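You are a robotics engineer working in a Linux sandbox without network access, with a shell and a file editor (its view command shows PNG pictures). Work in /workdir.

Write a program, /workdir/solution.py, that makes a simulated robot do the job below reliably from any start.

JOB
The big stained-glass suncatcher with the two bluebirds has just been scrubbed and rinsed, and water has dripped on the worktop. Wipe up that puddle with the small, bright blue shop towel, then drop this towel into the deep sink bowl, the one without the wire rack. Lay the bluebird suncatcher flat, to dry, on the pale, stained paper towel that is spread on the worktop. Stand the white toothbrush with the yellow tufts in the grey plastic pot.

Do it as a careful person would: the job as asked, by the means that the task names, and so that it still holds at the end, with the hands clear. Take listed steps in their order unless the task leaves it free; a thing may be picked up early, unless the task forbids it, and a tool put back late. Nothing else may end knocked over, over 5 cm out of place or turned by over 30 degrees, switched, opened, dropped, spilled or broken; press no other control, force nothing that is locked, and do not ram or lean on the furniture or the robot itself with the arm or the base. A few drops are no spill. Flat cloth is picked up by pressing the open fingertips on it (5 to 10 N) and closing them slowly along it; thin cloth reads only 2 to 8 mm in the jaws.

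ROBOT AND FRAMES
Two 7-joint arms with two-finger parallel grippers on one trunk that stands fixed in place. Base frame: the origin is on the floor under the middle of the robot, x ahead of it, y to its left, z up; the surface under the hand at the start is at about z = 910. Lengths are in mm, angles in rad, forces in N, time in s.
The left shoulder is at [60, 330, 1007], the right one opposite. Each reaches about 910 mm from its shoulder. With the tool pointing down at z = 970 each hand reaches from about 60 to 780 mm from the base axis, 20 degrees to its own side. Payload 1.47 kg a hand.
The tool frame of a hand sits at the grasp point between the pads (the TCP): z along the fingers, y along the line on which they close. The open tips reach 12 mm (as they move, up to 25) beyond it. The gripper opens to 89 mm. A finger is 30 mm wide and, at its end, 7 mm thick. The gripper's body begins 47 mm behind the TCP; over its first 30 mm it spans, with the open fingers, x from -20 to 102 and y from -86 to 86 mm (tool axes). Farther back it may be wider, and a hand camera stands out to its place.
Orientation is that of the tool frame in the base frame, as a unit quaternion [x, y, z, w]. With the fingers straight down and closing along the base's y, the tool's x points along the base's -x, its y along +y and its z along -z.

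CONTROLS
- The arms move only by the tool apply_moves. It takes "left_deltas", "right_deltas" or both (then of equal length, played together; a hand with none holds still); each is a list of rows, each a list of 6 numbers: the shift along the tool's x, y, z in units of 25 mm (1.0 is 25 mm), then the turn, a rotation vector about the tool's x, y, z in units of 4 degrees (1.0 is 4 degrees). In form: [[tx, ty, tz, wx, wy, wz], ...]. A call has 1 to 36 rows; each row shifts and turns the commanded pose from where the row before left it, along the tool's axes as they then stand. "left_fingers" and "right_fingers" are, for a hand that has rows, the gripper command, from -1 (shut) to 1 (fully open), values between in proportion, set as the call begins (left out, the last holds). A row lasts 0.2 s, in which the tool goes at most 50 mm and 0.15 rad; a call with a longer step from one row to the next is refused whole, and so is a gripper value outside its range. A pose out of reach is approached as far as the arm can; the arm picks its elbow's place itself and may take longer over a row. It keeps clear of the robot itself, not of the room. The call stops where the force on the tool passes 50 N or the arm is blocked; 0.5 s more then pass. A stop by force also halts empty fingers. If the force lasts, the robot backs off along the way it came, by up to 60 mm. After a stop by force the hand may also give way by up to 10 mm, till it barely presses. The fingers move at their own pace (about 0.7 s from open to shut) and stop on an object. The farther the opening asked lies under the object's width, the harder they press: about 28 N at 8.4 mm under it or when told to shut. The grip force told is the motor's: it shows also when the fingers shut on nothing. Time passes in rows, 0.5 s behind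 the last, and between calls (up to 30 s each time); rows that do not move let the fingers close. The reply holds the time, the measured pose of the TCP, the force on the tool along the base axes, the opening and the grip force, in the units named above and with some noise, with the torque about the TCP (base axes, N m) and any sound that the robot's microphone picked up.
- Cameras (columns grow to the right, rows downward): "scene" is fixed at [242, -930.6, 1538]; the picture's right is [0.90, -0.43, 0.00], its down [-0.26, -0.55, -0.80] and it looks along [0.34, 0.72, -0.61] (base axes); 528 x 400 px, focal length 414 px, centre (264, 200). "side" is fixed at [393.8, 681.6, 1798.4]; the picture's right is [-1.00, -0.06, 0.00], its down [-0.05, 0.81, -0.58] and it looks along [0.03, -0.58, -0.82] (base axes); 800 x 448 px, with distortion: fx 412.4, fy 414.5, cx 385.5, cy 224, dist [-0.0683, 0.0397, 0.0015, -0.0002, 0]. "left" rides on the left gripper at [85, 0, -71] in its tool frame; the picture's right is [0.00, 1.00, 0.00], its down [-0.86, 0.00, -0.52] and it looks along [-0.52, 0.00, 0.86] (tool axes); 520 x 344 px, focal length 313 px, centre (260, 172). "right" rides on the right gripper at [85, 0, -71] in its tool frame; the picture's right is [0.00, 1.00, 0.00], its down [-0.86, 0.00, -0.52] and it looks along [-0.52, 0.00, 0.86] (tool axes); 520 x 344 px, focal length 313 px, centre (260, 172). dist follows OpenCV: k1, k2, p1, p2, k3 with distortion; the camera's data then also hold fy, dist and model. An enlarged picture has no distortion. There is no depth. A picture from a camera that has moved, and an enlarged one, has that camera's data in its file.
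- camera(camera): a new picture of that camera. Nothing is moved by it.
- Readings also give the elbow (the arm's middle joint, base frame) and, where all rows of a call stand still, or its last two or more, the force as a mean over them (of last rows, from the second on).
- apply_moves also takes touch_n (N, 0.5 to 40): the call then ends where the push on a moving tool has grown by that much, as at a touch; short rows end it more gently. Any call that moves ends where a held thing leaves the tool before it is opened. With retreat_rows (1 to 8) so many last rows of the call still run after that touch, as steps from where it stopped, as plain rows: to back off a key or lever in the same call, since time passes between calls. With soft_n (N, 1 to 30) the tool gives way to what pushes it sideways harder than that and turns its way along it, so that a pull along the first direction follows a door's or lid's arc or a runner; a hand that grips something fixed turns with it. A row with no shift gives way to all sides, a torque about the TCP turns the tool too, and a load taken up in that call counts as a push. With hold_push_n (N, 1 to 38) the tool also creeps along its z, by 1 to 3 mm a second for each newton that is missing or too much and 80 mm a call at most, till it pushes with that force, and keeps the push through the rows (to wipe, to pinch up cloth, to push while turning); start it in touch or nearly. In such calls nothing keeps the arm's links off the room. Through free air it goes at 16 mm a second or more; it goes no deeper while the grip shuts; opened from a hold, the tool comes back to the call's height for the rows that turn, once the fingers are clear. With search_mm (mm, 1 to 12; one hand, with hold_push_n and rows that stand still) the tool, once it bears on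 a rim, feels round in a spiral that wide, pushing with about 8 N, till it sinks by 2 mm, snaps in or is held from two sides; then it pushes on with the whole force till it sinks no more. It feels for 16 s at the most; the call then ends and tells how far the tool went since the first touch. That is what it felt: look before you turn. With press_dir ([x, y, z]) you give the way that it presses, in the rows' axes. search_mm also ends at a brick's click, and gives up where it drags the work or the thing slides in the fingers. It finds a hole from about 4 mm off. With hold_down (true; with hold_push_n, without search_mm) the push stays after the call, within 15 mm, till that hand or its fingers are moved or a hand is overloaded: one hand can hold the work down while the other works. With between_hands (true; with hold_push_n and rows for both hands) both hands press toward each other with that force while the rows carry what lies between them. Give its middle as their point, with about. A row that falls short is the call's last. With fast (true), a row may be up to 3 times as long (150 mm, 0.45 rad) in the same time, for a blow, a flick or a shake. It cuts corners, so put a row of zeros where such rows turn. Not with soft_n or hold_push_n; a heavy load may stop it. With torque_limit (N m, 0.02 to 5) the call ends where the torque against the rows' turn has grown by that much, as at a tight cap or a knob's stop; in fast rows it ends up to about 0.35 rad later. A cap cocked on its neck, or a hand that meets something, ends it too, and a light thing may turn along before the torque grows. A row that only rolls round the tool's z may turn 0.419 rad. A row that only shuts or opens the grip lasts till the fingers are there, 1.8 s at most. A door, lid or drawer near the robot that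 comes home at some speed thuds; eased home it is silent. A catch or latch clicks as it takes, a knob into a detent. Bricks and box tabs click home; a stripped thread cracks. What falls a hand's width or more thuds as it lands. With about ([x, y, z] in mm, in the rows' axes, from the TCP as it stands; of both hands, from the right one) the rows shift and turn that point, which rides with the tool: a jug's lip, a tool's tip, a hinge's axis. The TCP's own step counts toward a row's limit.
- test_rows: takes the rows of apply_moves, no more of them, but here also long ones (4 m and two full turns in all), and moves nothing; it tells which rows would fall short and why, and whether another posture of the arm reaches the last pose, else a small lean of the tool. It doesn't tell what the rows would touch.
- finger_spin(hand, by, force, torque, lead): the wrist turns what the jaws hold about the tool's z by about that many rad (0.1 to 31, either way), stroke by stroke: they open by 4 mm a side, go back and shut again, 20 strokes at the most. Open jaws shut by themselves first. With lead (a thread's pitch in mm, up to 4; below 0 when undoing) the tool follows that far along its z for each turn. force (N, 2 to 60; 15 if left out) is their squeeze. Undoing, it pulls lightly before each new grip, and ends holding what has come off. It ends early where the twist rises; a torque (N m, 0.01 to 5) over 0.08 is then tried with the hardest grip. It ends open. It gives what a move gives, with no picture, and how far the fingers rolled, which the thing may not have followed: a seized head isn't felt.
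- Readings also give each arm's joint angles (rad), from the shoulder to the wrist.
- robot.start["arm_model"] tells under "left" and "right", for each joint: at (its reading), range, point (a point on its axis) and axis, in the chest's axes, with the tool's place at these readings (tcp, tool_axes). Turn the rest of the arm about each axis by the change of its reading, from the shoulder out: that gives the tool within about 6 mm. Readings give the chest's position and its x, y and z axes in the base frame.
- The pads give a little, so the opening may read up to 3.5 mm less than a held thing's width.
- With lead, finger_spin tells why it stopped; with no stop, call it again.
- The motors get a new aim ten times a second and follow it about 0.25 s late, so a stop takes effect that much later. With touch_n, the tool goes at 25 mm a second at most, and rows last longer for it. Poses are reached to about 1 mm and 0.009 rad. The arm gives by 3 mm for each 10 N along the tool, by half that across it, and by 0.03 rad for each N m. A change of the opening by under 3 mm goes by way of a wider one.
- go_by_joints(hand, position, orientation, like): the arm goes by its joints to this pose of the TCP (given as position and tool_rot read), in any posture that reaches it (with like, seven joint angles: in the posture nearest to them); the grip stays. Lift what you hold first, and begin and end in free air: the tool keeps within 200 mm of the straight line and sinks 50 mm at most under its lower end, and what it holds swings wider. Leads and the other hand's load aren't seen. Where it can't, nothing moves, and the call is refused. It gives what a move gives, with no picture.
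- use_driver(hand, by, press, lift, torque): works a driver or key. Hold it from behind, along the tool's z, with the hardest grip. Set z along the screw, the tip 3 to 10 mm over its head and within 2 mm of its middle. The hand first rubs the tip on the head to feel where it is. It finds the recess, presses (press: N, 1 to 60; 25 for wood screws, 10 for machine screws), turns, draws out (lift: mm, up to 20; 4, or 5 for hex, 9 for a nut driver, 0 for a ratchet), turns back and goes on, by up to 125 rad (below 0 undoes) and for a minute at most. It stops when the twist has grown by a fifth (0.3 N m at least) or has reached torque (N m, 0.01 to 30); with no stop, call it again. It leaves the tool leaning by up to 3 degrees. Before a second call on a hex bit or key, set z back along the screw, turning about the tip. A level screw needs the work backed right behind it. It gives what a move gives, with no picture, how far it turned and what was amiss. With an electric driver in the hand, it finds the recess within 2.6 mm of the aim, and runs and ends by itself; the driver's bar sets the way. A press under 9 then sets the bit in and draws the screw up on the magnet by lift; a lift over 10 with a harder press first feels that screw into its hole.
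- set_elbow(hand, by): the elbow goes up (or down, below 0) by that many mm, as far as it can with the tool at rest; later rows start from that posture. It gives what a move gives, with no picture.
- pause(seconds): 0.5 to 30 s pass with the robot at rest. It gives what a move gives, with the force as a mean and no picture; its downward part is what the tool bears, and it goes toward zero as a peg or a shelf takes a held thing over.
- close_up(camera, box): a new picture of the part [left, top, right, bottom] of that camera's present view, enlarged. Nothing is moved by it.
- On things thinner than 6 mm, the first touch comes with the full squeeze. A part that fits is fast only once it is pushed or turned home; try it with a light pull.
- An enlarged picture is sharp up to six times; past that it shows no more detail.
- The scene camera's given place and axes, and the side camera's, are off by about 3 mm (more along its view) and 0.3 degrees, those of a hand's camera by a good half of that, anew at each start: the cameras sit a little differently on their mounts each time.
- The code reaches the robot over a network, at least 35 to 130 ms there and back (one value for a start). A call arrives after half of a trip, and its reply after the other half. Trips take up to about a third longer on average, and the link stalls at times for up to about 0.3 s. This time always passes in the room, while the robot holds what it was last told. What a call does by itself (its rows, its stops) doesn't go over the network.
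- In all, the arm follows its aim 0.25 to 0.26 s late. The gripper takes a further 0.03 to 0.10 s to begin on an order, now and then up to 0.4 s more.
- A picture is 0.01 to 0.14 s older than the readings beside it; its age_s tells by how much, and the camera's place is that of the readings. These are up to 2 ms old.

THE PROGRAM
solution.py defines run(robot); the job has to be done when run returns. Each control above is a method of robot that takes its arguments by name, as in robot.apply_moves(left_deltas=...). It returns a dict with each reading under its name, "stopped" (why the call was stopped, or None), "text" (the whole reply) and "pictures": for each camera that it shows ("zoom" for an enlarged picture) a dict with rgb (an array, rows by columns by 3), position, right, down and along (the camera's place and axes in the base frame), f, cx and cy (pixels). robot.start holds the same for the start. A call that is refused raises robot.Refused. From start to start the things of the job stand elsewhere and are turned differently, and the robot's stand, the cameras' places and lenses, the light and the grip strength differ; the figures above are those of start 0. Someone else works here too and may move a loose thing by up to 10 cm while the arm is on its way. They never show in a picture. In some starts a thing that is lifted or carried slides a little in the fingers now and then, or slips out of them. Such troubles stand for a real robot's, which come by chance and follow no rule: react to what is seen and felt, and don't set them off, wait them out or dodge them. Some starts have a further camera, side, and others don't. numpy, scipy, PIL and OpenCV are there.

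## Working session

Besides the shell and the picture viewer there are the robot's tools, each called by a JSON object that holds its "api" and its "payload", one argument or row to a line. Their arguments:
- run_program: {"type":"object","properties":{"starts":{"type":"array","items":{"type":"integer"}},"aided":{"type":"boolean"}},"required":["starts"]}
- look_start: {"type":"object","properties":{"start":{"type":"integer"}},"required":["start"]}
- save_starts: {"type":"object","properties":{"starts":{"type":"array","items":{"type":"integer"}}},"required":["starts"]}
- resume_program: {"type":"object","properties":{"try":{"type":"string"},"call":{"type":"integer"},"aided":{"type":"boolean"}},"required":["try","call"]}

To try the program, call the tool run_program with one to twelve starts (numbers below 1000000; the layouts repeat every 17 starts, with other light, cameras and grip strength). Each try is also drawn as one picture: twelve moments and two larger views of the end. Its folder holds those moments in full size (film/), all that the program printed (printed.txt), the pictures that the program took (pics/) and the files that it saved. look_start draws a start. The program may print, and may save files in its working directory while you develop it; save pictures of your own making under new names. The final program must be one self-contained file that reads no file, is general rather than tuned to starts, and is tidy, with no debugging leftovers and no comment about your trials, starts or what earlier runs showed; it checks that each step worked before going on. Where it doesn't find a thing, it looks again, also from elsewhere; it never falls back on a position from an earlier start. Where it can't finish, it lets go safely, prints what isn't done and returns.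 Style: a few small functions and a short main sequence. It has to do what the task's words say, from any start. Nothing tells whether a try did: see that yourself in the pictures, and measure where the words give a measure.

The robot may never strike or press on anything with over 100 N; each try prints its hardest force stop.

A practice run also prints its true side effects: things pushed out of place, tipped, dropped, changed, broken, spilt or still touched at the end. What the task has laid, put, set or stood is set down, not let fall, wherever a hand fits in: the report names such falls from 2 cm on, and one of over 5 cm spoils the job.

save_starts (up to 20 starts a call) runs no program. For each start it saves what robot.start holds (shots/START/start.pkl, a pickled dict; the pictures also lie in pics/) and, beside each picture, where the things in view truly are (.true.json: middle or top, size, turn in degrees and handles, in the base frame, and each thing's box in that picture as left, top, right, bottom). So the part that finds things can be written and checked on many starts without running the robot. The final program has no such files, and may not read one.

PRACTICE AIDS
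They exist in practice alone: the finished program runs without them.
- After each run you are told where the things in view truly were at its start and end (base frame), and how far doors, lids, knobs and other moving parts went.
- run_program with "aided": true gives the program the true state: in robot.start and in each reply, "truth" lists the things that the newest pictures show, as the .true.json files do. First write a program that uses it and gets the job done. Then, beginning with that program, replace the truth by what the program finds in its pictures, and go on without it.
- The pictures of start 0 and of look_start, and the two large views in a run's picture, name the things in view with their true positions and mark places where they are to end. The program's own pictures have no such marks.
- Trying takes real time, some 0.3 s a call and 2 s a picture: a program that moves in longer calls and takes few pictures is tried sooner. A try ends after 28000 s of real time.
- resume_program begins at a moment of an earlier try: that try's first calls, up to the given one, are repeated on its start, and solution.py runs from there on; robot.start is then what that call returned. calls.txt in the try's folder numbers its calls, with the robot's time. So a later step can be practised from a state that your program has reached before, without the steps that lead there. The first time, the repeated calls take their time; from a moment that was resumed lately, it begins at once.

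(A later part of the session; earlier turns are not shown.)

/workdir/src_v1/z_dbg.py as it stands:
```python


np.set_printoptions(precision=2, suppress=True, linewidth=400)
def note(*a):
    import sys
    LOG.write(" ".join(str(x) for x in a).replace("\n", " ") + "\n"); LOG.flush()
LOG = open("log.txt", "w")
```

```bash
cd /workdir && cat build.sh && wc -l src/* && cat src/a_see.py
```

```text
#!/bin/bash
# build.sh [experiment file]: solution.py with logging
cd /workdir; cat src/a_see.py src/b_move.py src/c_job.py src/z_dbg.py $1 > solution.py
  346 src/a_see.py
  197 src/b_move.py
  341 src/c_job.py
   20 src/z_dbg.py
  904 total
"""Wipe up the puddle, drop the towel in the sink, lay the suncatcher on the paper, stand the brush in the pot.

Lengths are in mm, headings and tilts in degrees, places in the robot's base frame.
"""
from collections import namedtuple
from itertools import combinations, islice, product

import cv2
import numpy as np
from scipy import ndimage
from scipy.spatial.transform import Rotation

TOP = 910.0                         # height of the worktop
SINK_RIM = TOP + 10
POT_RIM, POT_RADIUS = TOP + 100, 36.5
BRUSH_LENGTH = 159.0
GRANITE = np.array([140.0, 105.0, 60.0])    # every picture is balanced so that the worktop has this colour
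UP = np.array([0.0, 0.0, 1.0])

# The suncatcher seen from the middle of its branch: first towards the heart, then along the branch.
HEART, BELLY, BODY = (57.0, 0.0), (8.7, 61.0), (60.0, 0.0)
HALF_OUTLINE = np.array([(-12, 0), (-20, 48), (-36, 85), (-66, 140), (-30, 145), (22, 110), (68, 158), (90, 179),
                         (134, 198), (120, 125), (200, 112), (140, 78), (98, 60), (72, 0)])
OUTLINE = np.vstack([HALF_OUTLINE, HALF_OUTLINE[-2:0:-1] * (1, -1)])
GLASS_WEIGHT = 4.3                  # N
BRUSH_OUTLINE = np.array([(0, -12), (BRUSH_LENGTH, -6), (BRUSH_LENGTH, 6), (0, 12)])    # seen from the head's end

Blob = namedtuple("Blob", "outline centre area whole")
Lying = namedtuple("Lying", "point heading")     # a point of a thing and the way that it lies
Pose = namedtuple("Pose", "point axes")          # of the tool


class Trouble(Exception):
    """A step did not go as it should."""


# ---------------------------------------------------------------- geometry

def norm(vector):
    return np.linalg.norm(vector, axis=-1)


def towards(heading):
    return np.array([np.cos(np.radians(heading)), np.sin(np.radians(heading)), 0.0])


def heading_of(vector):
    return np.degrees(np.arctan2(vector[1], vector[0]))


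def at(point, z):
    return np.array([point[0], point[1], z], float)


def laid(points, origin, heading):
    """Where points of a flat thing come to lie with its origin and heading given."""
    return np.asarray(points) @ [towards(heading)[:2], towards(heading + 90)[:2]] + origin[:2]


def grid(z, step, centre=(600, -100), half=(420, 900)):
    """Level grid of points, by default over the whole worktop within reach."""
    x, y = (np.arange(c - h, c + h + step, step) for c, h in zip(centre, np.broadcast_to(half, 2)))
    return np.dstack(np.meshgrid(x, y, [z], indexing="ij")).astype(float)


def depth_in(outline, points):
    """How far each point lies inside the outline (below 0: outside)."""
    outline = np.float32(outline)
    return np.array([cv2.pointPolygonTest(outline, (float(p[0]), float(p[1])), True) for p in points])


def inside(outline, points):
    """Which points of a level grid lie inside the outline, if there is one."""
    mask = np.zeros(points.shape[:2], np.uint8)
    if outline is not None:
        cells = (outline - points[0, 0, :2]) / (points[1, 0, 0] - points[0, 0, 0])
        cv2.fillPoly(mask, [np.int32(np.round(cells[:, ::-1]))], 1)
    return mask > 0


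def opened(mask, size):
    return cv2.morphologyEx(np.uint8(mask), cv2.MORPH_OPEN, np.ones((size, size))) > 0


def closed(mask, size):
    return cv2.morphologyEx(np.uint8(mask), cv2.MORPH_CLOSE, np.ones((size, size))) > 0


def patches(mask):
    """The connected parts of a mask, largest first."""
    labels, _ = ndimage.label(mask)
    sizes = np.bincount(labels.ravel())[1:]
    return [labels == k + 1 for k in np.argsort(-sizes)[:12]]


# ---------------------------------------------------------------- seeing

class View:
    """A hand camera's picture, balanced on the worktop's colour, with its geometry."""

    FINGER = np.array([(88, 210), (136, 210), (153, 280), (142, 344), (8, 344)])

    def __init__(self, picture, gain=1.0):
        self.eye = np.array(picture["position"], float)
        self.axes = np.array([picture["right"], picture["down"], picture["along"]], float)
        self.focal, self.middle = picture["f"], np.array([picture["cx"], picture["cy"]]) - 0.5
        raw = np.ascontiguousarray(picture["rgb"], np.uint8)
        soft = cv2.blur(raw, (5, 5))
        granite = cv2.inRange(cv2.cvtColor(soft, cv2.COLOR_RGB2HSV), (9, 70, 70), (24, 195, 255)) > 0
        self.gain = GRANITE / np.median(soft[granite], 0) if granite.mean() > 0.12 else gain
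        self.rgb = np.float32(raw * self.gain)
        self.hsv = cv2.cvtColor(cv2.GaussianBlur(self.rgb, (0, 0), 0.6), cv2.COLOR_RGB2HSV)
        self.clear = np.pad(np.ones(np.subtract(raw.shape[:2], 4), np.uint8), 2)
        cv2.fillPoly(self.clear, [self.FINGER, self.FINGER * (-1, 1) + (raw.shape[1], 0)], 0)

    def rays(self, pixels):
        return np.column_stack([(pixels - self.middle) / self.focal, np.ones(len(pixels))]) @ self.axes

    def on_level(self, pixels, z):
        rays = self.rays(pixels)
        return (self.eye + rays * (z - self.eye[2]) / np.minimum(rays[:, 2:], -0.05))[:, :2]

    def sample(self, points):
        """The colours at a grid of points in space, and which of the points are in view."""
        local = (points - self.eye) @ self.axes.T
        pixels = self.middle + self.focal * local[..., :2] / np.maximum(local[..., 2:], 1e-3)
        pixels = np.float32(np.clip(pixels, -1e3, 1e4))
        return (cv2.remap(self.rgb, pixels, None, cv2.INTER_LINEAR),
                cv2.remap(self.clear, pixels, None, cv2.INTER_NEAREST) > 0)

    def coloured(self, hue, saturation, value):
        """Pixels within a range of hue that are at least so saturated and bright."""
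        h, s, v = cv2.split(self.hsv)
        return ((h - hue[0]) % 360 < hue[1] - hue[0]) & (s > saturation) & (v > value)

    def blobs(self, mask, z, least, most):
        """The mask's parts as outlines on the level z, if their area there lies between least and most."""
        found = []
        for contour in cv2.findContours(np.uint8(mask), cv2.RETR_EXTERNAL, cv2.CHAIN_APPROX_NONE)[0]:
            pixels = contour[:, 0]
            outline = np.float32(self.on_level(pixels, z))
            moments = cv2.moments(outline)
            if least < moments["m00"] < most:
                centre = np.array([moments["m10"], moments["m01"]]) / moments["m00"]
                found.append(Blob(outline, centre, moments["m00"], self.clear[pixels[:, 1], pixels[:, 0]].all()))
        return found


def ground(views, points, blur):
    """Colours on a grid, each from the view where it is least grey: that leaves out glare and tall things."""
    best = np.zeros(points.shape, np.float32)
    least = np.full(points.shape[:2], np.inf)
    for view in views:
        rgb, seen = view.sample(points)
        rgb, seen = cv2.GaussianBlur(rgb, (0, 0), blur), ndimage.minimum_filter(seen, 2 * int(blur) + 3)
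        better = seen & (greyness(rgb) < least)
        best[better], least[better] = rgb[better], greyness(rgb)[better]
    return best, least < np.inf


def greyness(rgb):
    return (rgb[..., 2] + 8) / (rgb[..., 0] + 8)


def blue_cloth(view, z):
    return view.blobs(opened(closed(view.coloured((196, 213), 0.5, 62), 3), 3), z, 1500, 32000)


def find_towel(views):
    """The largest patch of bright blue."""
    found = [blob for view in views for blob in blue_cloth(view, TOP + 8)]
    return max(found, key=lambda blob: blob.area * (1.3 if blob.whole else 1), default=None)


def find_paper(views, cover):
    """The corners of the large pale rectangle with stains on it. The outline cover may hide a part of it."""
    points = grid(TOP, 2)
    rgb, _ = ground(views, points, 1)
    hidden = inside(cover, points)
    pale = opened(closed((greyness(rgb) > 0.82) & (greyness(rgb) < 1.6) & (rgb[..., 1] > 125) & ~hidden, 5), 7)
    stained = rgb[..., 0] < cv2.medianBlur(np.uint8(np.clip(rgb[..., 0], 0, 255)), 9) - 12.0
    for patch in patches(pale | closed(pale | hidden, 5) & ndimage.maximum_filter(hidden, 5)):
        sheet = ndimage.minimum_filter(patch & pale, 7)
        if sheet.sum() * 4 > 8000 and stained[sheet].mean() > 0.005:
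            box = cv2.minAreaRect(np.float32(points[patch & pale][:, :2]))
            if 185 < min(box[1]) and max(box[1]) < 340:
                return cv2.boxPoints(box)
    return None


def find_suncatcher(views):
    """The middle of the branch's top side, from the red heart and the two teal bellies beside it."""
    found = []
    for view in views:
        z = SINK_RIM
        bellies = view.blobs(opened(view.coloured((168, 202), 0.35, 55), 2), z, 550, 1500)
        hearts = view.blobs(closed(view.coloured((-22, 8), 0.5, 50), 3), z, 250, 800)
        for (a, b), heart in product(combinations(bellies, 2), hearts):
            middle, span = (a.centre + b.centre) / 2, b.centre - a.centre
            scale = norm(span) / (2 * BELLY[1])
            heading = heading_of(span) + 90
            heading += 180 * (towards(heading)[:2] @ (heart.centre - middle) < 0)
            origin = middle - scale * BELLY[0] * towards(heading)[:2]
            error = norm(laid(scale * np.array(HEART), origin, heading) - heart.centre)
            if abs(scale - 1) < 0.12 and error < 8 and a.whole and b.whole:
                point = view.eye + (at(origin, z) - view.eye) / scale
                found.append((norm(point - view.eye), Lying(point, heading)))
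    return min(found, key=lambda pair: pair[0])[1] if found else None


def tufts(view, z):
    return view.blobs(closed(view.coloured((46, 68), 0.5, 110), 5), z, 40, 520)


def find_brush(views):
    """The head's end and the heading of the handle: a thin white line that starts at yellow tufts."""
    headings, along, across = np.arange(0, 360, 1.0), np.arange(24, 140, 3.0), np.arange(-26, 27, 1.0)
    best, brush = 0.45, None
    for view in views:
        for blob in tufts(view, TOP + 7):
            ways = np.array([[towards(h), towards(h + 90)] for h in headings])
            points = (at(blob.centre, TOP + 7) + ways[:, None, None, 0] * along[:, None, None]
                      + ways[:, None, None, 1] * across[:, None])
            rgb, seen = view.sample(points.reshape(len(headings), -1, 3))
            white = rgb.min(-1).reshape(points.shape[:3])
            ridge = white[..., 10:-10] - np.maximum(white[..., :-20], white[..., 20:])
            ridge *= (white[..., 10:-10] > 130) & seen.reshape(white.shape)[..., 10:-10]
            score = ndimage.gaussian_filter(np.clip(ridge / 70, 0, 1).mean(1), (0.7, 1.5), mode=("wrap", "nearest"))
            i, j = np.unravel_index(score.argmax(), score.shape)
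            if score[i, j] > best:
                best = score[i, j]
                brush = Lying(at(laid((-13, across[j + 10]), blob.centre, headings[i]), TOP), headings[i])
    return brush


def find_pot(views, points, allowed=True):
    """The middle of the pot's rim: a bright ring of its size, at its height, round a grey inside."""
    step = points[1, 0, 0] - points[0, 0, 0]
    offsets = grid(0, step, (0, 0), 40)[..., :2]
    radius = norm(offsets)
    ring = np.exp(-0.5 * ((radius - POT_RADIUS + 3) / 1.2) ** 2)
    disc = np.float32(radius < POT_RADIUS - 3)
    total = np.zeros(points.shape[:2])
    for view in views:
        rgb, seen = view.sample(points)
        slope = np.dstack(np.gradient(cv2.GaussianBlur(rgb[..., 2], (0, 0), 1.3 / step), step))
        slope *= (seen / (norm(slope) + 1.5))[..., None]
        outward = sum(cv2.filter2D(slope[..., k], -1, ring * offsets[..., k] / (radius + 1e-6)) for k in (0, 1))
        grey = seen & (greyness(rgb) > 0.75) & (greyness(rgb) < 1.4) & (rgb[..., 1] < 160)
        greyed, shown = (cv2.filter2D(np.float32(m), -1, disc / disc.sum()) for m in (grey, seen))
        total += outward / ring.sum() * greyed ** 2 - 0.15 * shown
    total *= allowed
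    best = np.unravel_index(total.argmax(), total.shape)
    return points[best] if total[best] > 0.15 else None


def find_water(points, rgb, allowed):
    """The points of the largest patch where the worktop looks greyer and no brighter, or none."""
    wet = (greyness(rgb) > 0.52) & (greyness(rgb) < 0.75) & (rgb[..., 0] > 100) & (rgb[..., 0] < 140)
    found = patches(opened(wet & allowed, 7))
    return points[found[0]][:, :2] if found else None


def find_bowl(views, sink):
    """The middle of the plainest stretch of the sink: a rack, a rim or a thing lying across shows many edges."""
    points = grid(SINK_RIM, 2)
    edges = np.full(points.shape[:2], np.inf)
    for view in views:
        rgb, seen = view.sample(points)
        shade = np.sqrt(rgb.max(-1))
        detail = cv2.GaussianBlur(np.abs(shade - cv2.GaussianBlur(shade, (0, 0), 2)), (0, 0), 8)
        edges = np.where(ndimage.minimum_filter(seen, 13), np.minimum(edges, detail), edges)
    room = 2 * ndimage.distance_transform_edt(inside(sink, points) & (edges < 0.5))
    return points[room > room.max() - 10].mean(0) if room.max() > 55 else None


def towel_down_in(views, bowl):
    """Whether two of the views agree that the towel is at one place deep down in the bowl."""
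    points = np.vstack([grid(z, 12, bowl[:2], (170, 120)) for z in SINK_RIM - np.arange(100, 240, 12)])
    votes = np.zeros(points.shape[:2], int)
    for view in views:
        shadows = view.eye + (points - view.eye) * (SINK_RIM - view.eye[2]) / (points[..., 2:] - view.eye[2])
        votes += sum(norm(shadows[..., :2] - blob.centre) < 18 for blob in blue_cloth(view, SINK_RIM)) > 0
    return votes.max() >= 2


def handle_in(views, pot):
    """Whether most of the views that show the pot's opening have a white streak in it."""
    points = grid(POT_RIM, 1, pot[:2], 45)
    opening = norm(points - pot) < POT_RADIUS - 10
    streaks = [cv2.morphologyEx(rgb.min(-1), cv2.MORPH_TOPHAT, np.ones((15, 15)))[opening]
               for rgb, seen in (view.sample(points) for view in views) if seen[opening].all()]
    return bool(streaks) and np.median(np.percentile(streaks, 93, axis=1)) > 32


def find_sink(points, rgb, seen):
    """The corners of the large dark rectangle that is let into the worktop."""
    for patch in patches(opened((rgb.max(-1) < 60) & seen, 13)):
        low, high = points[patch].min(0), points[patch].max(0)
        if 400 < high[0] - low[0] < 700 and high[1] - low[1] > 250:
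            return np.array([(low[0], low[1]), (low[0], high[1]), (high[0], high[1]), (high[0], low[1])])
    return None


class Scene:
    """What a round of pictures from high up shows. A thing that is not found is None."""

    def __init__(self, views):
        self.views, self.points = views, grid(TOP, 2)
        rgb, seen = ground(views, self.points, 2.5)
        red, green = rgb[..., 0], rgb[..., 1]
        self.bare = (red > 70) & (green > 0.6 * red) & (green < 0.9 * red) & (abs(greyness(rgb) - 0.48) < 0.2)
        bare_around = ndimage.uniform_filter(np.float32(self.bare), 65, mode="constant")
        self.sink = find_sink(self.points, rgb, seen)
        self.pot = find_pot(views, grid(POT_RIM, 2), (bare_around > 0.35) & ~inside(self.sink, self.points))
        self.towel, self.brush, self.suncatcher = find_towel(views), find_brush(views), find_suncatcher(views)
        self.glass = self.suncatcher and laid(OUTLINE, *self.suncatcher)
        self.paper = find_paper(views, self.glass)
        self.puddle = self.water_in(self.points, rgb, (bare_around > 0.6) & (norm(self.points[..., :2]) < 850))

    def flat_things(self):
        """The outlines of what lies on the worktop or is let into it, but for the towel."""
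        brush = self.brush and laid(BRUSH_OUTLINE, *self.brush)
        return [outline for outline in (self.sink, self.paper, self.glass, brush) if outline is not None]

    def room_at(self, points):
        """How far the nearest of these points is from the flat things."""
        return min((-depth_in(outline, points).max() for outline in self.flat_things()), default=np.inf)

    def water_in(self, points, rgb, allowed):
        """Water on a grid of the worktop's colours. The blurred edges of pale things look like it and are left out."""
        for outline in self.flat_things():
            allowed = allowed & ~ndimage.maximum_filter(inside(outline, points), 13)
        if self.pot is not None:
            allowed = allowed & (norm(points[..., :2] - self.pot[:2]) > POT_RADIUS + 20)
        return find_water(points, rgb, allowed)

    def tap(self):
        """The tap's post and its arch over the back of the sink, as upright cylinders (x, y, radius, bottom, top)."""
        if self.sink is None:
            return []
        front, side = self.sink[1]
        return [(front + x, side - 266, 35, TOP + (170 if x < 500 else 0), TOP + 390) for x in range(320, 540, 30)]

    def tall_things(self):
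        return self.tap() + ([] if self.pot is None else [(*self.pot[:2], POT_RADIUS, TOP, POT_RIM)])
```

```bash
cd /workdir && cat src/b_move.py src/z_dbg.py
```

```text
# ---------------------------------------------------------------- moving

CAMERA = np.array([85.0, 0.0, -71.0])       # the hand camera's place in the tool frame
CAMERA_TILT = 31                            # with the fingers leaning this much, it looks straight down
TIP = np.array([-15.0, 0.0, 24.0])          # the corner of the nearly shut fingertips that is lowest when they lean
HAND = np.array([*product((-15, 15), (-45, 0, 45), (20, -15)),
                 *product((-20, 10, 40, 70, 105), np.linspace(-86, 86, 7), (-47, -95)),
                 *product((-50, 0, 50), (-50, 0, 50), (-140, -190, -240, -290))])
POSTURE = [-0.1, -0.8, 0.2, 2.1, 0.1, 1.25, 0.1]    # joint angles that leave the wrist room to turn either way
OPEN = 89.0


def lean(heading, tilt, roll=0):
    """Tool axes with the fingers leaning from straight down towards a heading; at roll 0 the camera is on top."""
    return Rotation.from_euler("ZYZ", [heading, 180 - tilt, 180 + roll], degrees=True).as_matrix()


def moved(pose, shift):
    return Pose(pose.point + shift, pose.axes)


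def level(pose, z):
    return Pose(at(pose.point, z), pose.axes)


def placing(tool_point, place, axes):
    """The pose that brings a point of the tool frame to a place."""
    return Pose(np.asarray(place, float) - axes @ tool_point, axes)


def looking_at(point, heading, tilt, height=240):
    """The pose from which the hand camera has the point in the middle of its picture."""
    eye = point + height * (UP - np.tan(np.radians(tilt - CAMERA_TILT)) * towards(heading))
    return placing(CAMERA, eye, lean(heading, tilt))


def clearance(points, cylinders):
    """The least distance from any of the points to any upright cylinder (x, y, radius, bottom, top)."""
    gaps = [np.hypot(np.maximum(norm(points[:, :2] - (x, y)) - radius, 0),
                     points[:, 2] - np.clip(points[:, 2], bottom, top)).min()
            for x, y, radius, bottom, top in cylinders]
    return min(gaps, default=np.inf)


def turn_between(start, end):
    return Rotation.from_matrix(start.axes.T @ end.axes).as_rotvec()


def path(poses, step, turn):
    """Poses on the straight ways from each of the given ones to the next, at most step mm and turn rad apart."""
    way = [poses[0]]
    for start, end in zip(poses, poses[1:]):
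        shift, spin = end.point - start.point, turn_between(start, end)
        count = int(np.ceil(max(norm(shift) / step, norm(spin) / turn, 1e-6)))
        way += [Pose(start.point + share * shift, start.axes @ Rotation.from_rotvec(share * spin).as_matrix())
                for share in np.arange(1, count + 1) / count]
    return way


def rows_along(way):
    return [np.append((end.point - start.point) @ start.axes / 25, np.degrees(turn_between(start, end)) / 4).tolist()
            for start, end in zip(way, way[1:])]


class Arm:
    """One arm with its gripper and camera. It keeps the commanded pose, from which all rows start."""

    def __init__(self, robot, name):
        self.robot, self.name, self.side = robot, name, 1 if name == "left" else -1
        self.shoulder = np.array([60.0, 330.0 * self.side, 1007.0])
        self.home = Pose(np.array([360.0, 450.0 * self.side, TOP + 340]), lean(0, CAMERA_TILT))
        self.reply, self.gain, self.least_width = robot.start, 1.0, None
        self.pose = self.measured()

    def reading(self, name):
        return self.reply[f"{self.name}_{name}"]

    def measured(self):
        return Pose(np.array(self.reading("position"), float), Rotation.from_quat(self.reading("tool_rot")).as_matrix())

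    def tips_height(self):
        """How far the shut fingertips are above the worktop."""
        return (self.pose.point + self.pose.axes @ TIP)[2] - TOP

    def heading_to(self, point):
        return heading_of(point[:2] - self.shoulder[:2])

    def within_reach(self, pose):
        """A quick estimate from the arm's build: the last joint is 247 mm behind the TCP, the one before 76 beside it."""
        to_shoulder = (self.shoulder - pose.point) @ pose.axes + (0, 0, 247)
        return np.hypot(norm(to_shoulder[:2]) - 76, to_shoulder[2]) < 640

    def can(self, poses, obstacles):
        """Whether the hand can go through the poses from where it is, clear of the obstacles."""
        if not all(self.within_reach(pose) for pose in poses):
            return False
        swept = np.vstack([HAND @ pose.axes.T + pose.point for pose in path([self.pose, *poses], 40, 0.3)[1:]])
        if clearance(swept, obstacles) < 12:
            return False
        try:
            reply = self.robot.test_rows(**{f"{self.name}_deltas": rows_along(path([self.pose, *poses], 300, 1.0))})
        except self.robot.Refused:
            return False
        note("test", self.name, poses[-1].point, poses[-1].axes[:, 2], reply["text"][:300])
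        return "every row is in reach" in reply["text"]

    def go(self, *poses, step=40, turn=0.12, rest=1, width=None, **options):
        """Go through the poses, with the fingers set to a width. Tells whether a touch ended the move."""
        way = path([self.pose, *poses], step, turn)
        rows, goal = rows_along(way) + [[0.0] * 6] * rest, way[-1]
        if width is not None:
            options[f"{self.name}_fingers"] = 2 * width / OPEN - 1
        for first in range(0, len(rows), 36):
            self.reply = self.robot.apply_moves(**{f"{self.name}_deltas": rows[first:first + 36]}, **options)
            if self.reply["stopped"]:
                break
        stopped, now = self.reply["stopped"], self.measured()
        on_course = norm(turn_between(now, goal)) < 0.05
        arrived = on_course and not stopped and "hold_push_n" not in options and norm(now.point - goal.point) < 8
        self.pose = goal if arrived else Pose(now.point, goal.axes if on_course else now.axes)
        note_go(self, goal, now)
        if self.least_width and (self.reading("width") < self.least_width or "left the tool" in (stopped or "")):
            self.least_width = None
            raise Trouble("the thing slipped out of the fingers")
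        if stopped and "touch_n" not in options:
            raise Trouble(stopped)
        return bool(stopped)

    def rise(self, height, **options):
        self.go(moved(self.pose, height * UP), **options)

    def settle(self, pose):
        """Come to a pose exactly: make up for what a quick move has left over."""
        self.go(pose, step=8)
        error = pose.point - self.measured().point
        if norm(error) > 1.2:
            self.go(moved(self.pose, error))

    def feel_down(self, z, force):
        """Lower the TCP slowly as far as the height z. Tells whether it touched something on the way."""
        return self.go(level(self.pose, z), step=4, rest=0, touch_n=force)

    def press(self, *poses, force, **options):
        """Move while pressing down on the worktop."""
        return self.go(*poses, hold_push_n=force, press_dir=(-UP @ self.pose.axes).tolist(), **options)

    def hold(self, least, most):
        """Check that the shut fingers have a thing of such a width, and watch over it from now on."""
        if not least < self.reading("width") < most:
            raise Trouble(f"the fingers shut to {self.reading('width')} mm")
        self.least_width = least

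    def release(self, width):
        self.least_width = None
        self.go(rest=4, width=width)

    def swing_to(self, pose, **options):
        """Go to a pose in free air by the joints. Tells whether the arm could."""
        try:
            self.reply = self.robot.go_by_joints(hand=self.name, position=pose.point.tolist(), **options,
                                                 orientation=Rotation.from_matrix(pose.axes).as_quat().tolist())
        except self.robot.Refused as refusal:
            note("refused", refusal)
            return False
        self.pose = self.measured() if self.reply["stopped"] else pose
        return not self.reply["stopped"]

    def park(self):
        """Leave upwards, and wait high up at the side with the fingers open."""
        if self.pose.point[2] < TOP + 200:
            self.go(level(self.pose, TOP + 200), step=25, rest=0)
        self.go(Pose(self.home.point, self.pose.axes), width=OPEN, rest=0)
        if not self.swing_to(self.home, like=POSTURE):
            self.go(self.home)

    def look(self, pose=None):
        if pose:
            self.go(pose, rest=2)
        view = View(self.robot.camera(camera=self.name)["pictures"][self.name], self.gain)
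        self.gain = view.gain
        return view


def first_possible(plans, obstacles):
    """The first of the plans, each an arm with its poses, that can be carried out."""
    for arm, poses in plans:
        if arm.can(poses, obstacles):
            return arm, poses
    raise Trouble("there is no way to reach it")


def found(thing, name):
    if thing is None:
        raise Trouble(f"{name} is not to be seen")
    return thing


np.set_printoptions(precision=2, suppress=True, linewidth=400)
LOG = open("log.txt", "w")
def note(*a):
    LOG.write(" ".join(str(x) for x in a).replace("\n", " ") + "\n"); LOG.flush()
LAST = {}
def note_truth(reply):
    T = reply.get("truth") or []
    for t in (T.values() if isinstance(T, dict) else T):
        name = t.get("name", "?")
        if any(k in name for k in ("towel", "bluebird", "brush")) and "drawer" not in name and "centre" in t:
            now = (np.array(t["centre"], float), t.get("yaw", 0) or 0, t.get("tilt"))
            if name not in LAST or norm(now[0] - LAST[name][0]) > 3 or abs(now[1] - LAST[name][1]) > 3:
                note("   truth", name, *now); LAST[name] = now
def note_go(arm, goal, now):
    note("go", arm.name, arm.reply["time"], goal.point, now.point - goal.point, now.axes[:, 2], "F", arm.reading("wrist_force"), "w", arm.reading("width"), "q", np.array(arm.reading("joint angles")), "el", arm.reading("elbow"), arm.reply["stopped"] or "")
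    note_truth(arm.reply)
def note_scene(s):
    note("SCENE pot", s.pot, "brush", s.brush and (s.brush.point, s.brush.heading), "sun", s.suncatcher and (s.suncatcher.point, round(s.suncatcher.heading, 1)), "paper", s.paper is not None and s.paper.mean(0), "towel", s.towel and (s.towel.centre, round(s.towel.area)), "puddle", s.puddle is not None and (s.puddle.mean(0), len(s.puddle) * 4))
```

```bash
cd /workdir && cat src/c_job.py
```

```text
# ---------------------------------------------------------------- plans

def towel_pinches(arms, towel):
    """Ways to look at the towel and then to press on it, a little inside its near edge."""
    for arm in sorted(arms, key=lambda arm: norm(arm.shoulder[:2] - towel.centre)):
        heading = arm.heading_to(towel.centre)
        line = towel.centre - np.outer(np.arange(0, 70, 2), towards(heading)[:2])
        depth = depth_in(towel.outline, line)
        spot = line[depth >= min(34, depth.max())][-1]
        for tilt in (42, 48, 25):
            pinch = Pose(at(spot, TOP + 25), lean(heading, tilt))
            yield arm, [looking_at(at(towel.centre, TOP), heading, tilt + 6), moved(pinch, 45 * UP), pinch]


def wiping_strokes(arm, scene, water):
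    """Ways to wipe: strokes side by side over the water and a little beyond, clear of the things around it."""
    middle, ways = water.mean(0), []
    for heading in (0, -30, 30, -60, 60, -90, 90):
        along, across = laid(water - middle, np.zeros(2), -heading).T
        half = max(np.ptp(across) / 2 - 10, 0)
        lanes = (across.min() + across.max()) / 2 + np.linspace(-half, half, 1 + int(np.ceil(half / 10)))
        ends = laid([(u, v) for v in lanes for u in (along.min() - 16, along.max() + 32)], middle, heading)
        room = scene.room_at(np.linspace(ends[::2], ends[1::2], 20).reshape(-1, 2))
        if room > 10:
            ways.append((min(room, 24), [placing(TIP, at(end, TOP + 2), lean(heading, 25)) for end in ends]))
    for _, ends in sorted(ways, key=lambda pair: -pair[0]):
        yield arm, [moved(ends[0], 140 * UP), *ends]


def suncatcher_places(scene):
    """Ways for the suncatcher to lie, best first: central and well on the paper, with room all round."""
    middle, start = scene.paper.mean(0), scene.suncatcher
    on_paper = inside(scene.paper, scene.points)
    free = scene.bare | ndimage.maximum_filter(on_paper | inside(scene.glass, scene.points), 13)
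    room = 2 * ndimage.distance_transform_edt(closed(free, 3) & ~inside(scene.sink, scene.points))
    mesh = grid(0, 8, BODY, 200)
    body = mesh[inside(OUTLINE, mesh)][:, :2]

    def clear_by(*lyings):
        points = np.vstack([laid(body, *lying) for lying in lyings])
        return clearance(np.column_stack([points, np.full(len(points), TOP)]), scene.tall_things())

    places = []
    for turn, dx, dy in product(range(-180, 180, 15), range(-36, 37, 12), range(-36, 37, 12)):
        place = Lying(laid(np.negative(BODY), middle + (dx, dy), start.heading + turn), start.heading + turn)
        cells = np.transpose((laid(body, *place) - scene.points[0, 0, :2]) / 2)
        gap = min(ndimage.map_coordinates(room, cells, order=0).min(), clear_by(place))
        share = ndimage.map_coordinates(on_paper, cells, order=0).mean()
        if gap > 6:
            places.append((share - np.hypot(dx, dy) / 400 - abs(turn) / 1800 - max(30 - gap, 0) / 60, place))
    for _, place in sorted(places, key=lambda pair: -pair[0])[:150]:
        if clear_by(*carried(start, place, 16)[3:]) > 10:
            yield place


def carried(start, end, steps):
    """How a flat thing lies on its way. It is turned only once it has left its place, which may be over the sink."""
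    return [Lying(start.point[:2] + share * (end.point[:2] - start.point[:2]),
                  start.heading + max(4 * share - 1, 0) / 3 * (end.heading - start.heading))
            for share in np.linspace(0, 1, steps + 1)]


def suncatcher_moves(arms, scene):
    """Ways to look at the suncatcher, grip it across the branch and carry it, level, to a place on the paper."""
    start = scene.suncatcher
    for place, tilt, arm, side in product(list(suncatcher_places(scene)), (12, 25, 35), arms, (-90, 90)):
        way = [Pose(at(laid((2, 0), *lying), TOP + 55), lean(lying.heading + side, tilt))
               for lying in carried(start, place, 4)]
        look = looking_at(start.point, start.heading + side, CAMERA_TILT)
        yield arm, [look, way[0], moved(way[0], -30 * UP), *way, moved(way[-1], -30 * UP)]


def brush_grips(arms, brush, pot):
    """Ways to look at the brush and then to grip its neck, with the fingers leaning towards the handle."""
    neck = brush.point + 48 * towards(brush.heading)
    arms = sorted(arms, key=lambda arm: norm(arm.shoulder - pot))
    for tilt, arm in product((40, 30), arms):
        grip = placing(TIP, neck, lean(brush.heading, tilt))
        if any(arm.within_reach(poses[-1]) for _, poses in brush_insertions(arm, pot, grip, brush)):
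            look = looking_at(neck + 20 * towards(brush.heading), brush.heading, tilt)
            yield arm, [look, moved(grip, 30 * UP), grip]


def brush_insertions(arm, pot, grip, brush):
    """Ways to hang the gripped brush over the pot, lower it in and lean it a little away from the hand."""
    foot = (brush.point + BRUSH_LENGTH * towards(brush.heading) + 6 * UP - grip.point) @ grip.axes
    tilt = 90 - np.degrees(np.arccos(-grip.axes[2, 2]))
    for turn in (0, -30, 30, -60, 60, -90, 90):
        heading = arm.heading_to(pot) + turn
        upright, leaning = lean(heading, tilt, 180), lean(heading, tilt - 10, 180)
        yield arm, [placing(foot, pot + 50 * UP, upright), placing(foot, pot - 45 * UP, upright),
                    placing(foot, at(pot + 6 * towards(heading), TOP + 22), leaning)]


# ---------------------------------------------------------------- the job

class Job:
    """The steps of the job, each with a check of whether it holds, and what is known about the worktop."""

    def __init__(self, robot):
        self.arms, self.refused = [Arm(robot, "right"), Arm(robot, "left")], robot.Refused
        self.scene, self.bowl, self.spill, self.dry = Scene([]), None, None, False

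    def nearest_arm(self, point):
        return min(self.arms, key=lambda arm: norm(arm.shoulder[:2] - point[:2]))

    def other_arm(self, arm):
        return self.arms[arm is self.arms[0]]

    def survey(self, attempt=0):
        """Look over the whole worktop from high up; with each attempt, from somewhat different places."""
        shift = 35 * towards(120 * attempt) * min(attempt, 1)
        views = []
        for arm in self.arms:
            arm.park()
        for arm in self.arms:
            for x, y, tilt in ((330, 430, 31), (330, 150, 31), (440, 50, 42),
                               (470, 150, 55), (440, 320, 42), (470, 450, 55)):
                views.append(arm.look(placing(CAMERA, shift + (x, y * arm.side, TOP + 480), lean(0, tilt))))
            arm.go(arm.home)
        self.scene = Scene(views)
        note_scene(self.scene)

    def look_round(self, arm, point):
        """Three pictures of a point from different sides, so that glare falls on different places in them."""
        poses = [looking_at(point, arm.heading_to(point) + turn, tilt, 310)
                 for tilt, turn in ((52, -25), (52, 25), (36, 0), (20, 0), (62, 0))]
        views = [arm.look(pose) for pose in islice((p for p in poses if arm.can([p], self.scene.tall_things())), 3)]
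        arm.go(arm.home)
        return views

    def shows(self, check, place):
        """Whether the survey, or else a closer look round the place, passes a check."""
        return place is not None and (check(self.scene.views, place)
                                      or check(self.look_round(self.nearest_arm(place), place), place))

    def approach(self, thing, name, find, plans):
        """Plan a grasp, look closely on the way there, and plan again till the thing is seen where it was expected."""
        for _ in range(4):
            arm, poses = first_possible(plans(found(thing, name)), self.scene.tall_things())
            other = self.other_arm(arm)
            if norm(other.pose.point - other.home.point) > 20:
                other.park()
            thing = found(find([arm.look(poses[0])]), name)
            note("CLOSE", name, thing[1:] if isinstance(thing, Blob) else thing)
            chosen, better = first_possible(plans(thing), self.scene.tall_things())
            if chosen is arm and norm(better[1].point - poses[1].point) < 20:
                return arm, better[1:], thing
        raise Trouble(f"{name} does not stay in one place")

    def wipe_and_drop(self):
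        self.bowl = found(find_bowl(self.scene.views, self.scene.sink), "the empty sink bowl")
        spill = found(self.scene.puddle, "the puddle").mean(0) if self.spill is None else self.spill
        water = self.spot_water(self.nearest_arm(spill), spill)
        if self.spill is None:
            self.spill = found(water, "the puddle").mean(0)
        arm = self.pinch_towel()
        for _ in range(3):
            if water is not None:
                self.wipe(arm, water)
                water = self.spot_water(self.other_arm(arm), self.spill)
        self.dry = water is None
        self.drop_towel(arm)

    def towel_in_bowl(self):
        return self.shows(towel_down_in, self.bowl)

    def spot_water(self, arm, around):
        """Where there is water near a place, if anywhere. The towel may have shifted the brush that lies near."""
        views, points = self.look_round(arm, at(around, TOP)), grid(TOP, 2, around, 150)
        rgb, seen = ground(views, points, 2.5)
        if not seen[60:90, 60:90].all():
            raise Trouble("the place of the puddle is not to be seen")
        self.scene.brush = find_brush(views) or self.scene.brush
        water = self.scene.water_in(points, rgb, norm(points[..., :2] - around) < 100)
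        note("WATER", None if water is None else (water.min(0), water.max(0), len(water) * 4), self.scene.brush)
        return water

    def pinch_towel(self):
        arm, (above, pinch), _ = self.approach(self.scene.towel, "the towel", find_towel,
                                               lambda towel: towel_pinches(self.arms, towel))
        arm.go(above, width=70, rest=2)
        if not arm.feel_down(TOP + 5, 5):
            raise Trouble("the towel does not lie on the worktop")
        for width in (55, 40, 25, 10, 0):
            arm.press(force=7, width=width, rest=3)
        arm.hold(0.8, 25)
        back = -towards(arm.heading_to(pinch.point))
        arm.go(moved(arm.pose, 40 * UP + 10 * back), moved(arm.pose, 130 * UP + 60 * back), step=15)
        return arm

    def wipe(self, arm, water):
        """Go over the water twice, and then hold the towel aside. A stroke is left out where something is under it."""
        _, (above, *ends) = first_possible(wiping_strokes(arm, self.scene, water), self.scene.tall_things())
        arm.go(above, step=25)
        for share, (start, end) in product((0.8, 1), zip(ends[::2], ends[1::2])):
            arm.go(level(arm.pose, TOP + 70), level(start, TOP + 70), moved(start, 12 * UP), step=20)
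            if arm.feel_down(TOP + 10, 4) and arm.tips_height() < 6:
                arm.press(moved(arm.pose, share * (end.point - start.point)), force=6, step=5, touch_n=12)
        arm.go(moved(arm.pose, 260 * UP), Pose(at(self.spill + (0, 230 * arm.side), TOP + 290), arm.pose.axes), step=25)

    def drop_towel(self, arm):
        ways = [Pose(at(self.bowl - 25 * towards(heading), SINK_RIM - 55), lean(heading, tilt))
                for tilt in (10, 25, 35) for heading in (0, arm.heading_to(self.bowl))]
        _, (above, low) = first_possible(((arm, [moved(way, 240 * UP), way]) for way in ways), self.scene.tall_things())
        arm.go(above, step=25)
        arm.go(moved(low, 100 * UP), step=15)
        if arm.feel_down(low.point[2], 3) and arm.pose.point[2] > SINK_RIM:
            raise Trouble("something is in the way over the bowl")
        arm.release(OPEN)
        arm.go(above, step=20)

    def lay_suncatcher(self):
        found(self.scene.paper, "the paper towel")

        def plans(lying):
            self.scene.suncatcher = lying
            return suncatcher_moves(self.arms, self.scene)

        arm, (above, _, _, *way, _), lying = self.approach(self.scene.suncatcher, "the suncatcher", find_suncatcher, plans)
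        self.lift_suncatcher(arm, above, lying)
        arm.go(*[level(pose, arm.pose.point[2]) for pose in way], step=12, turn=0.06)
        if not arm.feel_down(TOP + 10, 6):
            raise Trouble("the worktop is not felt under the suncatcher")
        arm.release(48)
        arm.rise(30, step=6)

    def lift_suncatcher(self, arm, above, lying):
        """Grip the branch, lift it a little, and feel whether the weight hangs where it should."""
        on_sink = self.scene.sink is not None and depth_in(self.scene.sink, [lying.point])[0] > 0
        underside = SINK_RIM - TOP if on_sink else 0
        arm.go(moved(above, 15 * UP), width=49, rest=2)
        arm.settle(above)
        if arm.feel_down(arm.pose.point[2] - arm.tips_height() + underside - 9, 3):
            if arm.tips_height() > underside + 3.5:
                raise Trouble("a finger came down on the glass")
            arm.rise(1)
        arm.go(width=0, rest=5)
        arm.hold(24, 43)
        arm.rise(25, step=5, rest=3)
        hanging = arm.pose.point + 1000 * np.cross(arm.reading("torque"), UP) / GLASS_WEIGHT
        note("HANG", hanging[:2] - laid(BODY, *lying), arm.reading("torque"))
        if norm(hanging[:2] - laid(BODY, *lying)) > 1000:
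            raise Trouble("the suncatcher is not held by the middle of its branch")

    def suncatcher_on_paper(self):
        scene = self.scene
        if scene.suncatcher is None or scene.paper is None:
            return False
        return depth_in(scene.paper, [laid(BODY, *scene.suncatcher)])[0] > 62

    def stand_brush(self):
        pot = found(self.scene.pot, "the pot")
        arm, (above, grip), brush = self.approach(self.scene.brush, "the toothbrush", find_brush,
                                                  lambda brush: brush_grips(self.arms, brush, pot))
        arm.go(moved(above, 15 * UP), width=36, rest=2)
        arm.settle(moved(grip, 20 * UP))
        arm.feel_down(grip.point[2] - 8, 3)
        arm.rise(2.5)
        arm.go(width=0, rest=5)
        arm.hold(2.5, 16)
        grip = arm.measured()
        arm.rise(30, step=8, rest=0)
        arm.rise(150, step=25)
        try:
            self.put_in_pot(arm, grip, brush)
        except Trouble:
            if arm.least_width:     # take it back, to be laid down where it was
                arm.go(level(arm.pose, TOP + 270), step=15)
                arm.go(moved(grip, 220 * UP), moved(grip, 30 * UP), step=25, turn=0.09)
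            raise

    def put_in_pot(self, arm, grip, brush):
        scene = self.scene
        looks = [looking_at(scene.pot + 60 * towards(heading + 90), heading, tilt, 230)
                 for tilt in (40, 55) for heading in (brush.heading, arm.heading_to(scene.pot))]
        _, (look,) = first_possible(((arm, [look]) for look in looks), scene.tall_things())
        pot = found(find_pot([arm.look(look)], grid(POT_RIM, 1.5, scene.pot[:2], 160)), "the pot")
        note("POT", pot)
        _, (above, within, low) = first_possible(brush_insertions(arm, pot, grip, brush), scene.tap())
        arm.go(above, step=25, turn=0.09)
        arm.settle(moved(above, -15 * UP))
        if arm.go(within, step=5, touch_n=2.5):
            raise Trouble("the brush met the pot's rim")
        self.look_into(arm, pot)
        arm.go(low, step=8, turn=0.04, touch_n=2.5)
        if not (arm.feel_down(low.point[2] - 30, 2) and handle_in([self.look_into(arm, pot)], pot)):
            raise Trouble("the brush does not stand on the bottom of the pot")
        arm.release(32)
        arm.go(moved(arm.pose, -75 * arm.pose.axes[:, 2]), step=12)

    def look_into(self, arm, pot):
        """A picture of the pot, which has to be still at its place."""
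        view = arm.look()
        if norm(found(find_pot([view], grid(POT_RIM, 1.5, pot[:2], 120)), "the pot") - pot) > 15:
            raise Trouble("the pot is no longer at its place")
        return view

    def brush_in_pot(self):
        return self.shows(handle_in, self.scene.pot)

    def let_go(self):
        """Set down what a hand still holds, right below it, and open the fingers."""
        for arm in self.arms:
            if arm.least_width:
                arm.feel_down(TOP + 10, 3)
            if arm.least_width or arm.tips_height() < 25:
                arm.release(min(arm.reading("width") + 25, OPEN))

    def safely(self, action, *arguments):
        """Do something; if it goes wrong, say so and let go."""
        try:
            return action(*arguments)
        except (Trouble, self.refused) as trouble:
            print(f"{action.__name__}: {trouble}")
            note("TROUBLE", trouble)
            if action != self.let_go:
                self.safely(self.let_go)
            return None

    def see_through(self, do, holds):
        """Work at a step till a new survey shows that it holds. Tells whether it came to that."""
        for attempt in range(6):
            self.safely(do)
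            self.safely(self.survey, attempt)
            if self.safely(holds):
                return True
        return False


def run(robot):
    job = Job(robot)
    job.safely(job.survey)
    dropped = job.see_through(job.wipe_and_drop, job.towel_in_bowl)
    laid_out = job.see_through(job.lay_suncatcher, job.suncatcher_on_paper)
    stood = job.see_through(job.stand_brush, job.brush_in_pot)
    for name, done in (("wipe up the puddle", job.dry), ("drop the towel into the sink", dropped),
                       ("lay the suncatcher on the paper towel", laid_out), ("stand the toothbrush in the pot", stood)):
        print("Done:" if done else "Not done:", name)
```

```bash
cd /workdir && ./build.sh && cat dev/lg.sh && cat dev/rp.py && ls runs
```

```text
#!/bin/bash
# lg.sh RUN from_t to_t : log without surveys
grep -v "^test" $1/log.txt | sed -e 's/ el \[[^]]*\]//' -e "s/${Q:-q \[[^]]*\]}//" -e 's/  */ /g' -e 's/the force on the tool changed by as much.*/TOUCH/' -e 's/(.* hand)//' | awk -v a=$2 -v b=$3 '$1=="go"{t=$3} t>=a&&t<=b' | grep -v -E "^go.* (1285\.36|1280\.36|1279\.65)\]" | cut -c1-${W:-190}
"""replay helpers: views of a run"""
import sys,glob,os,pickle,time; sys.path[:0]=['/workdir/dev','/workdir']
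import numpy as np,cv2
from vis import load
from tile import tile
cwd=os.getcwd(); os.chdir('/tmp')
import solution as S
from solution import *
os.chdir(cwd)
def views(d):
    g={'left':1.,'right':1.}; V={}
    for f in sorted(glob.glob(d+'/pics/*.png')):
        n,c=os.path.basename(f)[:-4].split('_')
        if c in g and n!='000':
            v=View(load(f),g[c]); g[c]=v.gain; v.cam=c; v.n=int(n); V[int(n)]=v
    return V
def bgr(v): return np.uint8(np.clip(v.rgb[...,::-1],0,255)).copy()
002_start0
003_start0
004_start0
005_start0
006_start0
007_start0
008_start0
009_start14
009_start16
009_start2
009_start7
010_start17
010_start18
010_start19
010_start20
010_start22
010_start24
010_start26
010_start27
010_start28
010_start30
010_start31
010_start33
011_start0
012_start103
012_start104
012_start109
012_start113
012_start116
012_start118
```

{"api": "run_program", "payload": {
  "starts": [104],
  "aided": true
}}

```text
start 104: the program ran to its end; ended at 547 s after 375 calls; force stops 0; side effects: none; picture: runs/013_start104/film.png
truly, at the start (base frame, mm): shop towel middle [861.0, -64.0, 919.0], its own corners [[791.0, 14.0, 916.0], [796.0, -148.0, 922.0], [934.0, -127.0, 937.0], [931.0, 10.0, 925.0]], 82% lying open; deep sink bowl top [525.0, -410.0, 692.0], turned -90.0 degrees; bluebird suncatcher middle [663.0, -282.0, 923.0], turned -88.0 degrees; stained paper towel middle [635.0, 45.0, 911.0], its own corners [[493.0, 155.0, 910.0], [499.0, -72.0, 911.0], [777.0, -65.0, 912.0], [771.0, 162.0, 911.0]], 100% lying open; yellow tufted toothbrush middle [346.0, 140.0, 916.0], turned -91.0 degrees; brush pot top [427.0, 193.0, 914.0], turned -179.0 degrees; brush pot middle [427.0, 193.0, 960.0], turned -179.0 degrees
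truly, at the end (base frame, mm): shop towel middle [375.0, -341.0, 702.0], its own corners [[395.0, -294.0, 724.0], [319.0, -329.0, 720.0], [384.0, -389.0, 694.0], [418.0, -343.0, 701.0]], 23% lying open; deep sink bowl top [525.0, -410.0, 692.0], turned -90.0 degrees; bluebird suncatcher middle [625.0, 55.0, 913.0], turned 1.0 degrees; stained paper towel middle [635.0, 45.0, 910.0], its own corners [[493.0, 155.0, 911.0], [499.0, -72.0, 910.0], [777.0, -65.0, 910.0], [771.0, 162.0, 910.0]], 100% lying open; yellow tufted toothbrush middle [437.0, 187.0, 986.0], turned -98.0 degrees; brush pot top [427.0, 193.0, 914.0], turned -179.0 degrees; mixer tap spout middle [702.0, -475.0, 1188.0], turned to 0.0 degrees (shut 0.0, open 60.0); heart suncatcher middle [543.0, 470.0, 912.0], turned -82.0 degrees; brush pot middle [427.0, 193.0, 960.0], turned -179.0 degrees; leaf suncatcher middle [569.0, 584.0, 912.0], turned -96.0 degrees
truly, parts that move: mixer tap spout turns from 0 (shut) to 60 (open) degrees: 0 at the start, 0 to 0 on the way, 0 at the end; tap lever turns from 0 (shut) to 40 (open) degrees: 0 at the start, 0 to 0 on the way, 0 at the end; towel unit drawer slides from 0 (shut) to 475 (open) mm: 0 at the start, 0 to 0 on the way, 0 at the end; supply unit drawer slides from 0 (shut) to 475 (open) mm: 0 at the start, 0 to 0 on the way, 0 at the end
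lay_suncatcher: the paper towel is not to be seen
stand_brush: the thing slipped out of the fingers
stand_brush: the brush does not stand on the bottom of the pot
Done: wipe up the puddle
Done: drop the towel into the sink
Done: lay the suncatcher on the paper towel
Done: stand the toothbrush in the pot
```

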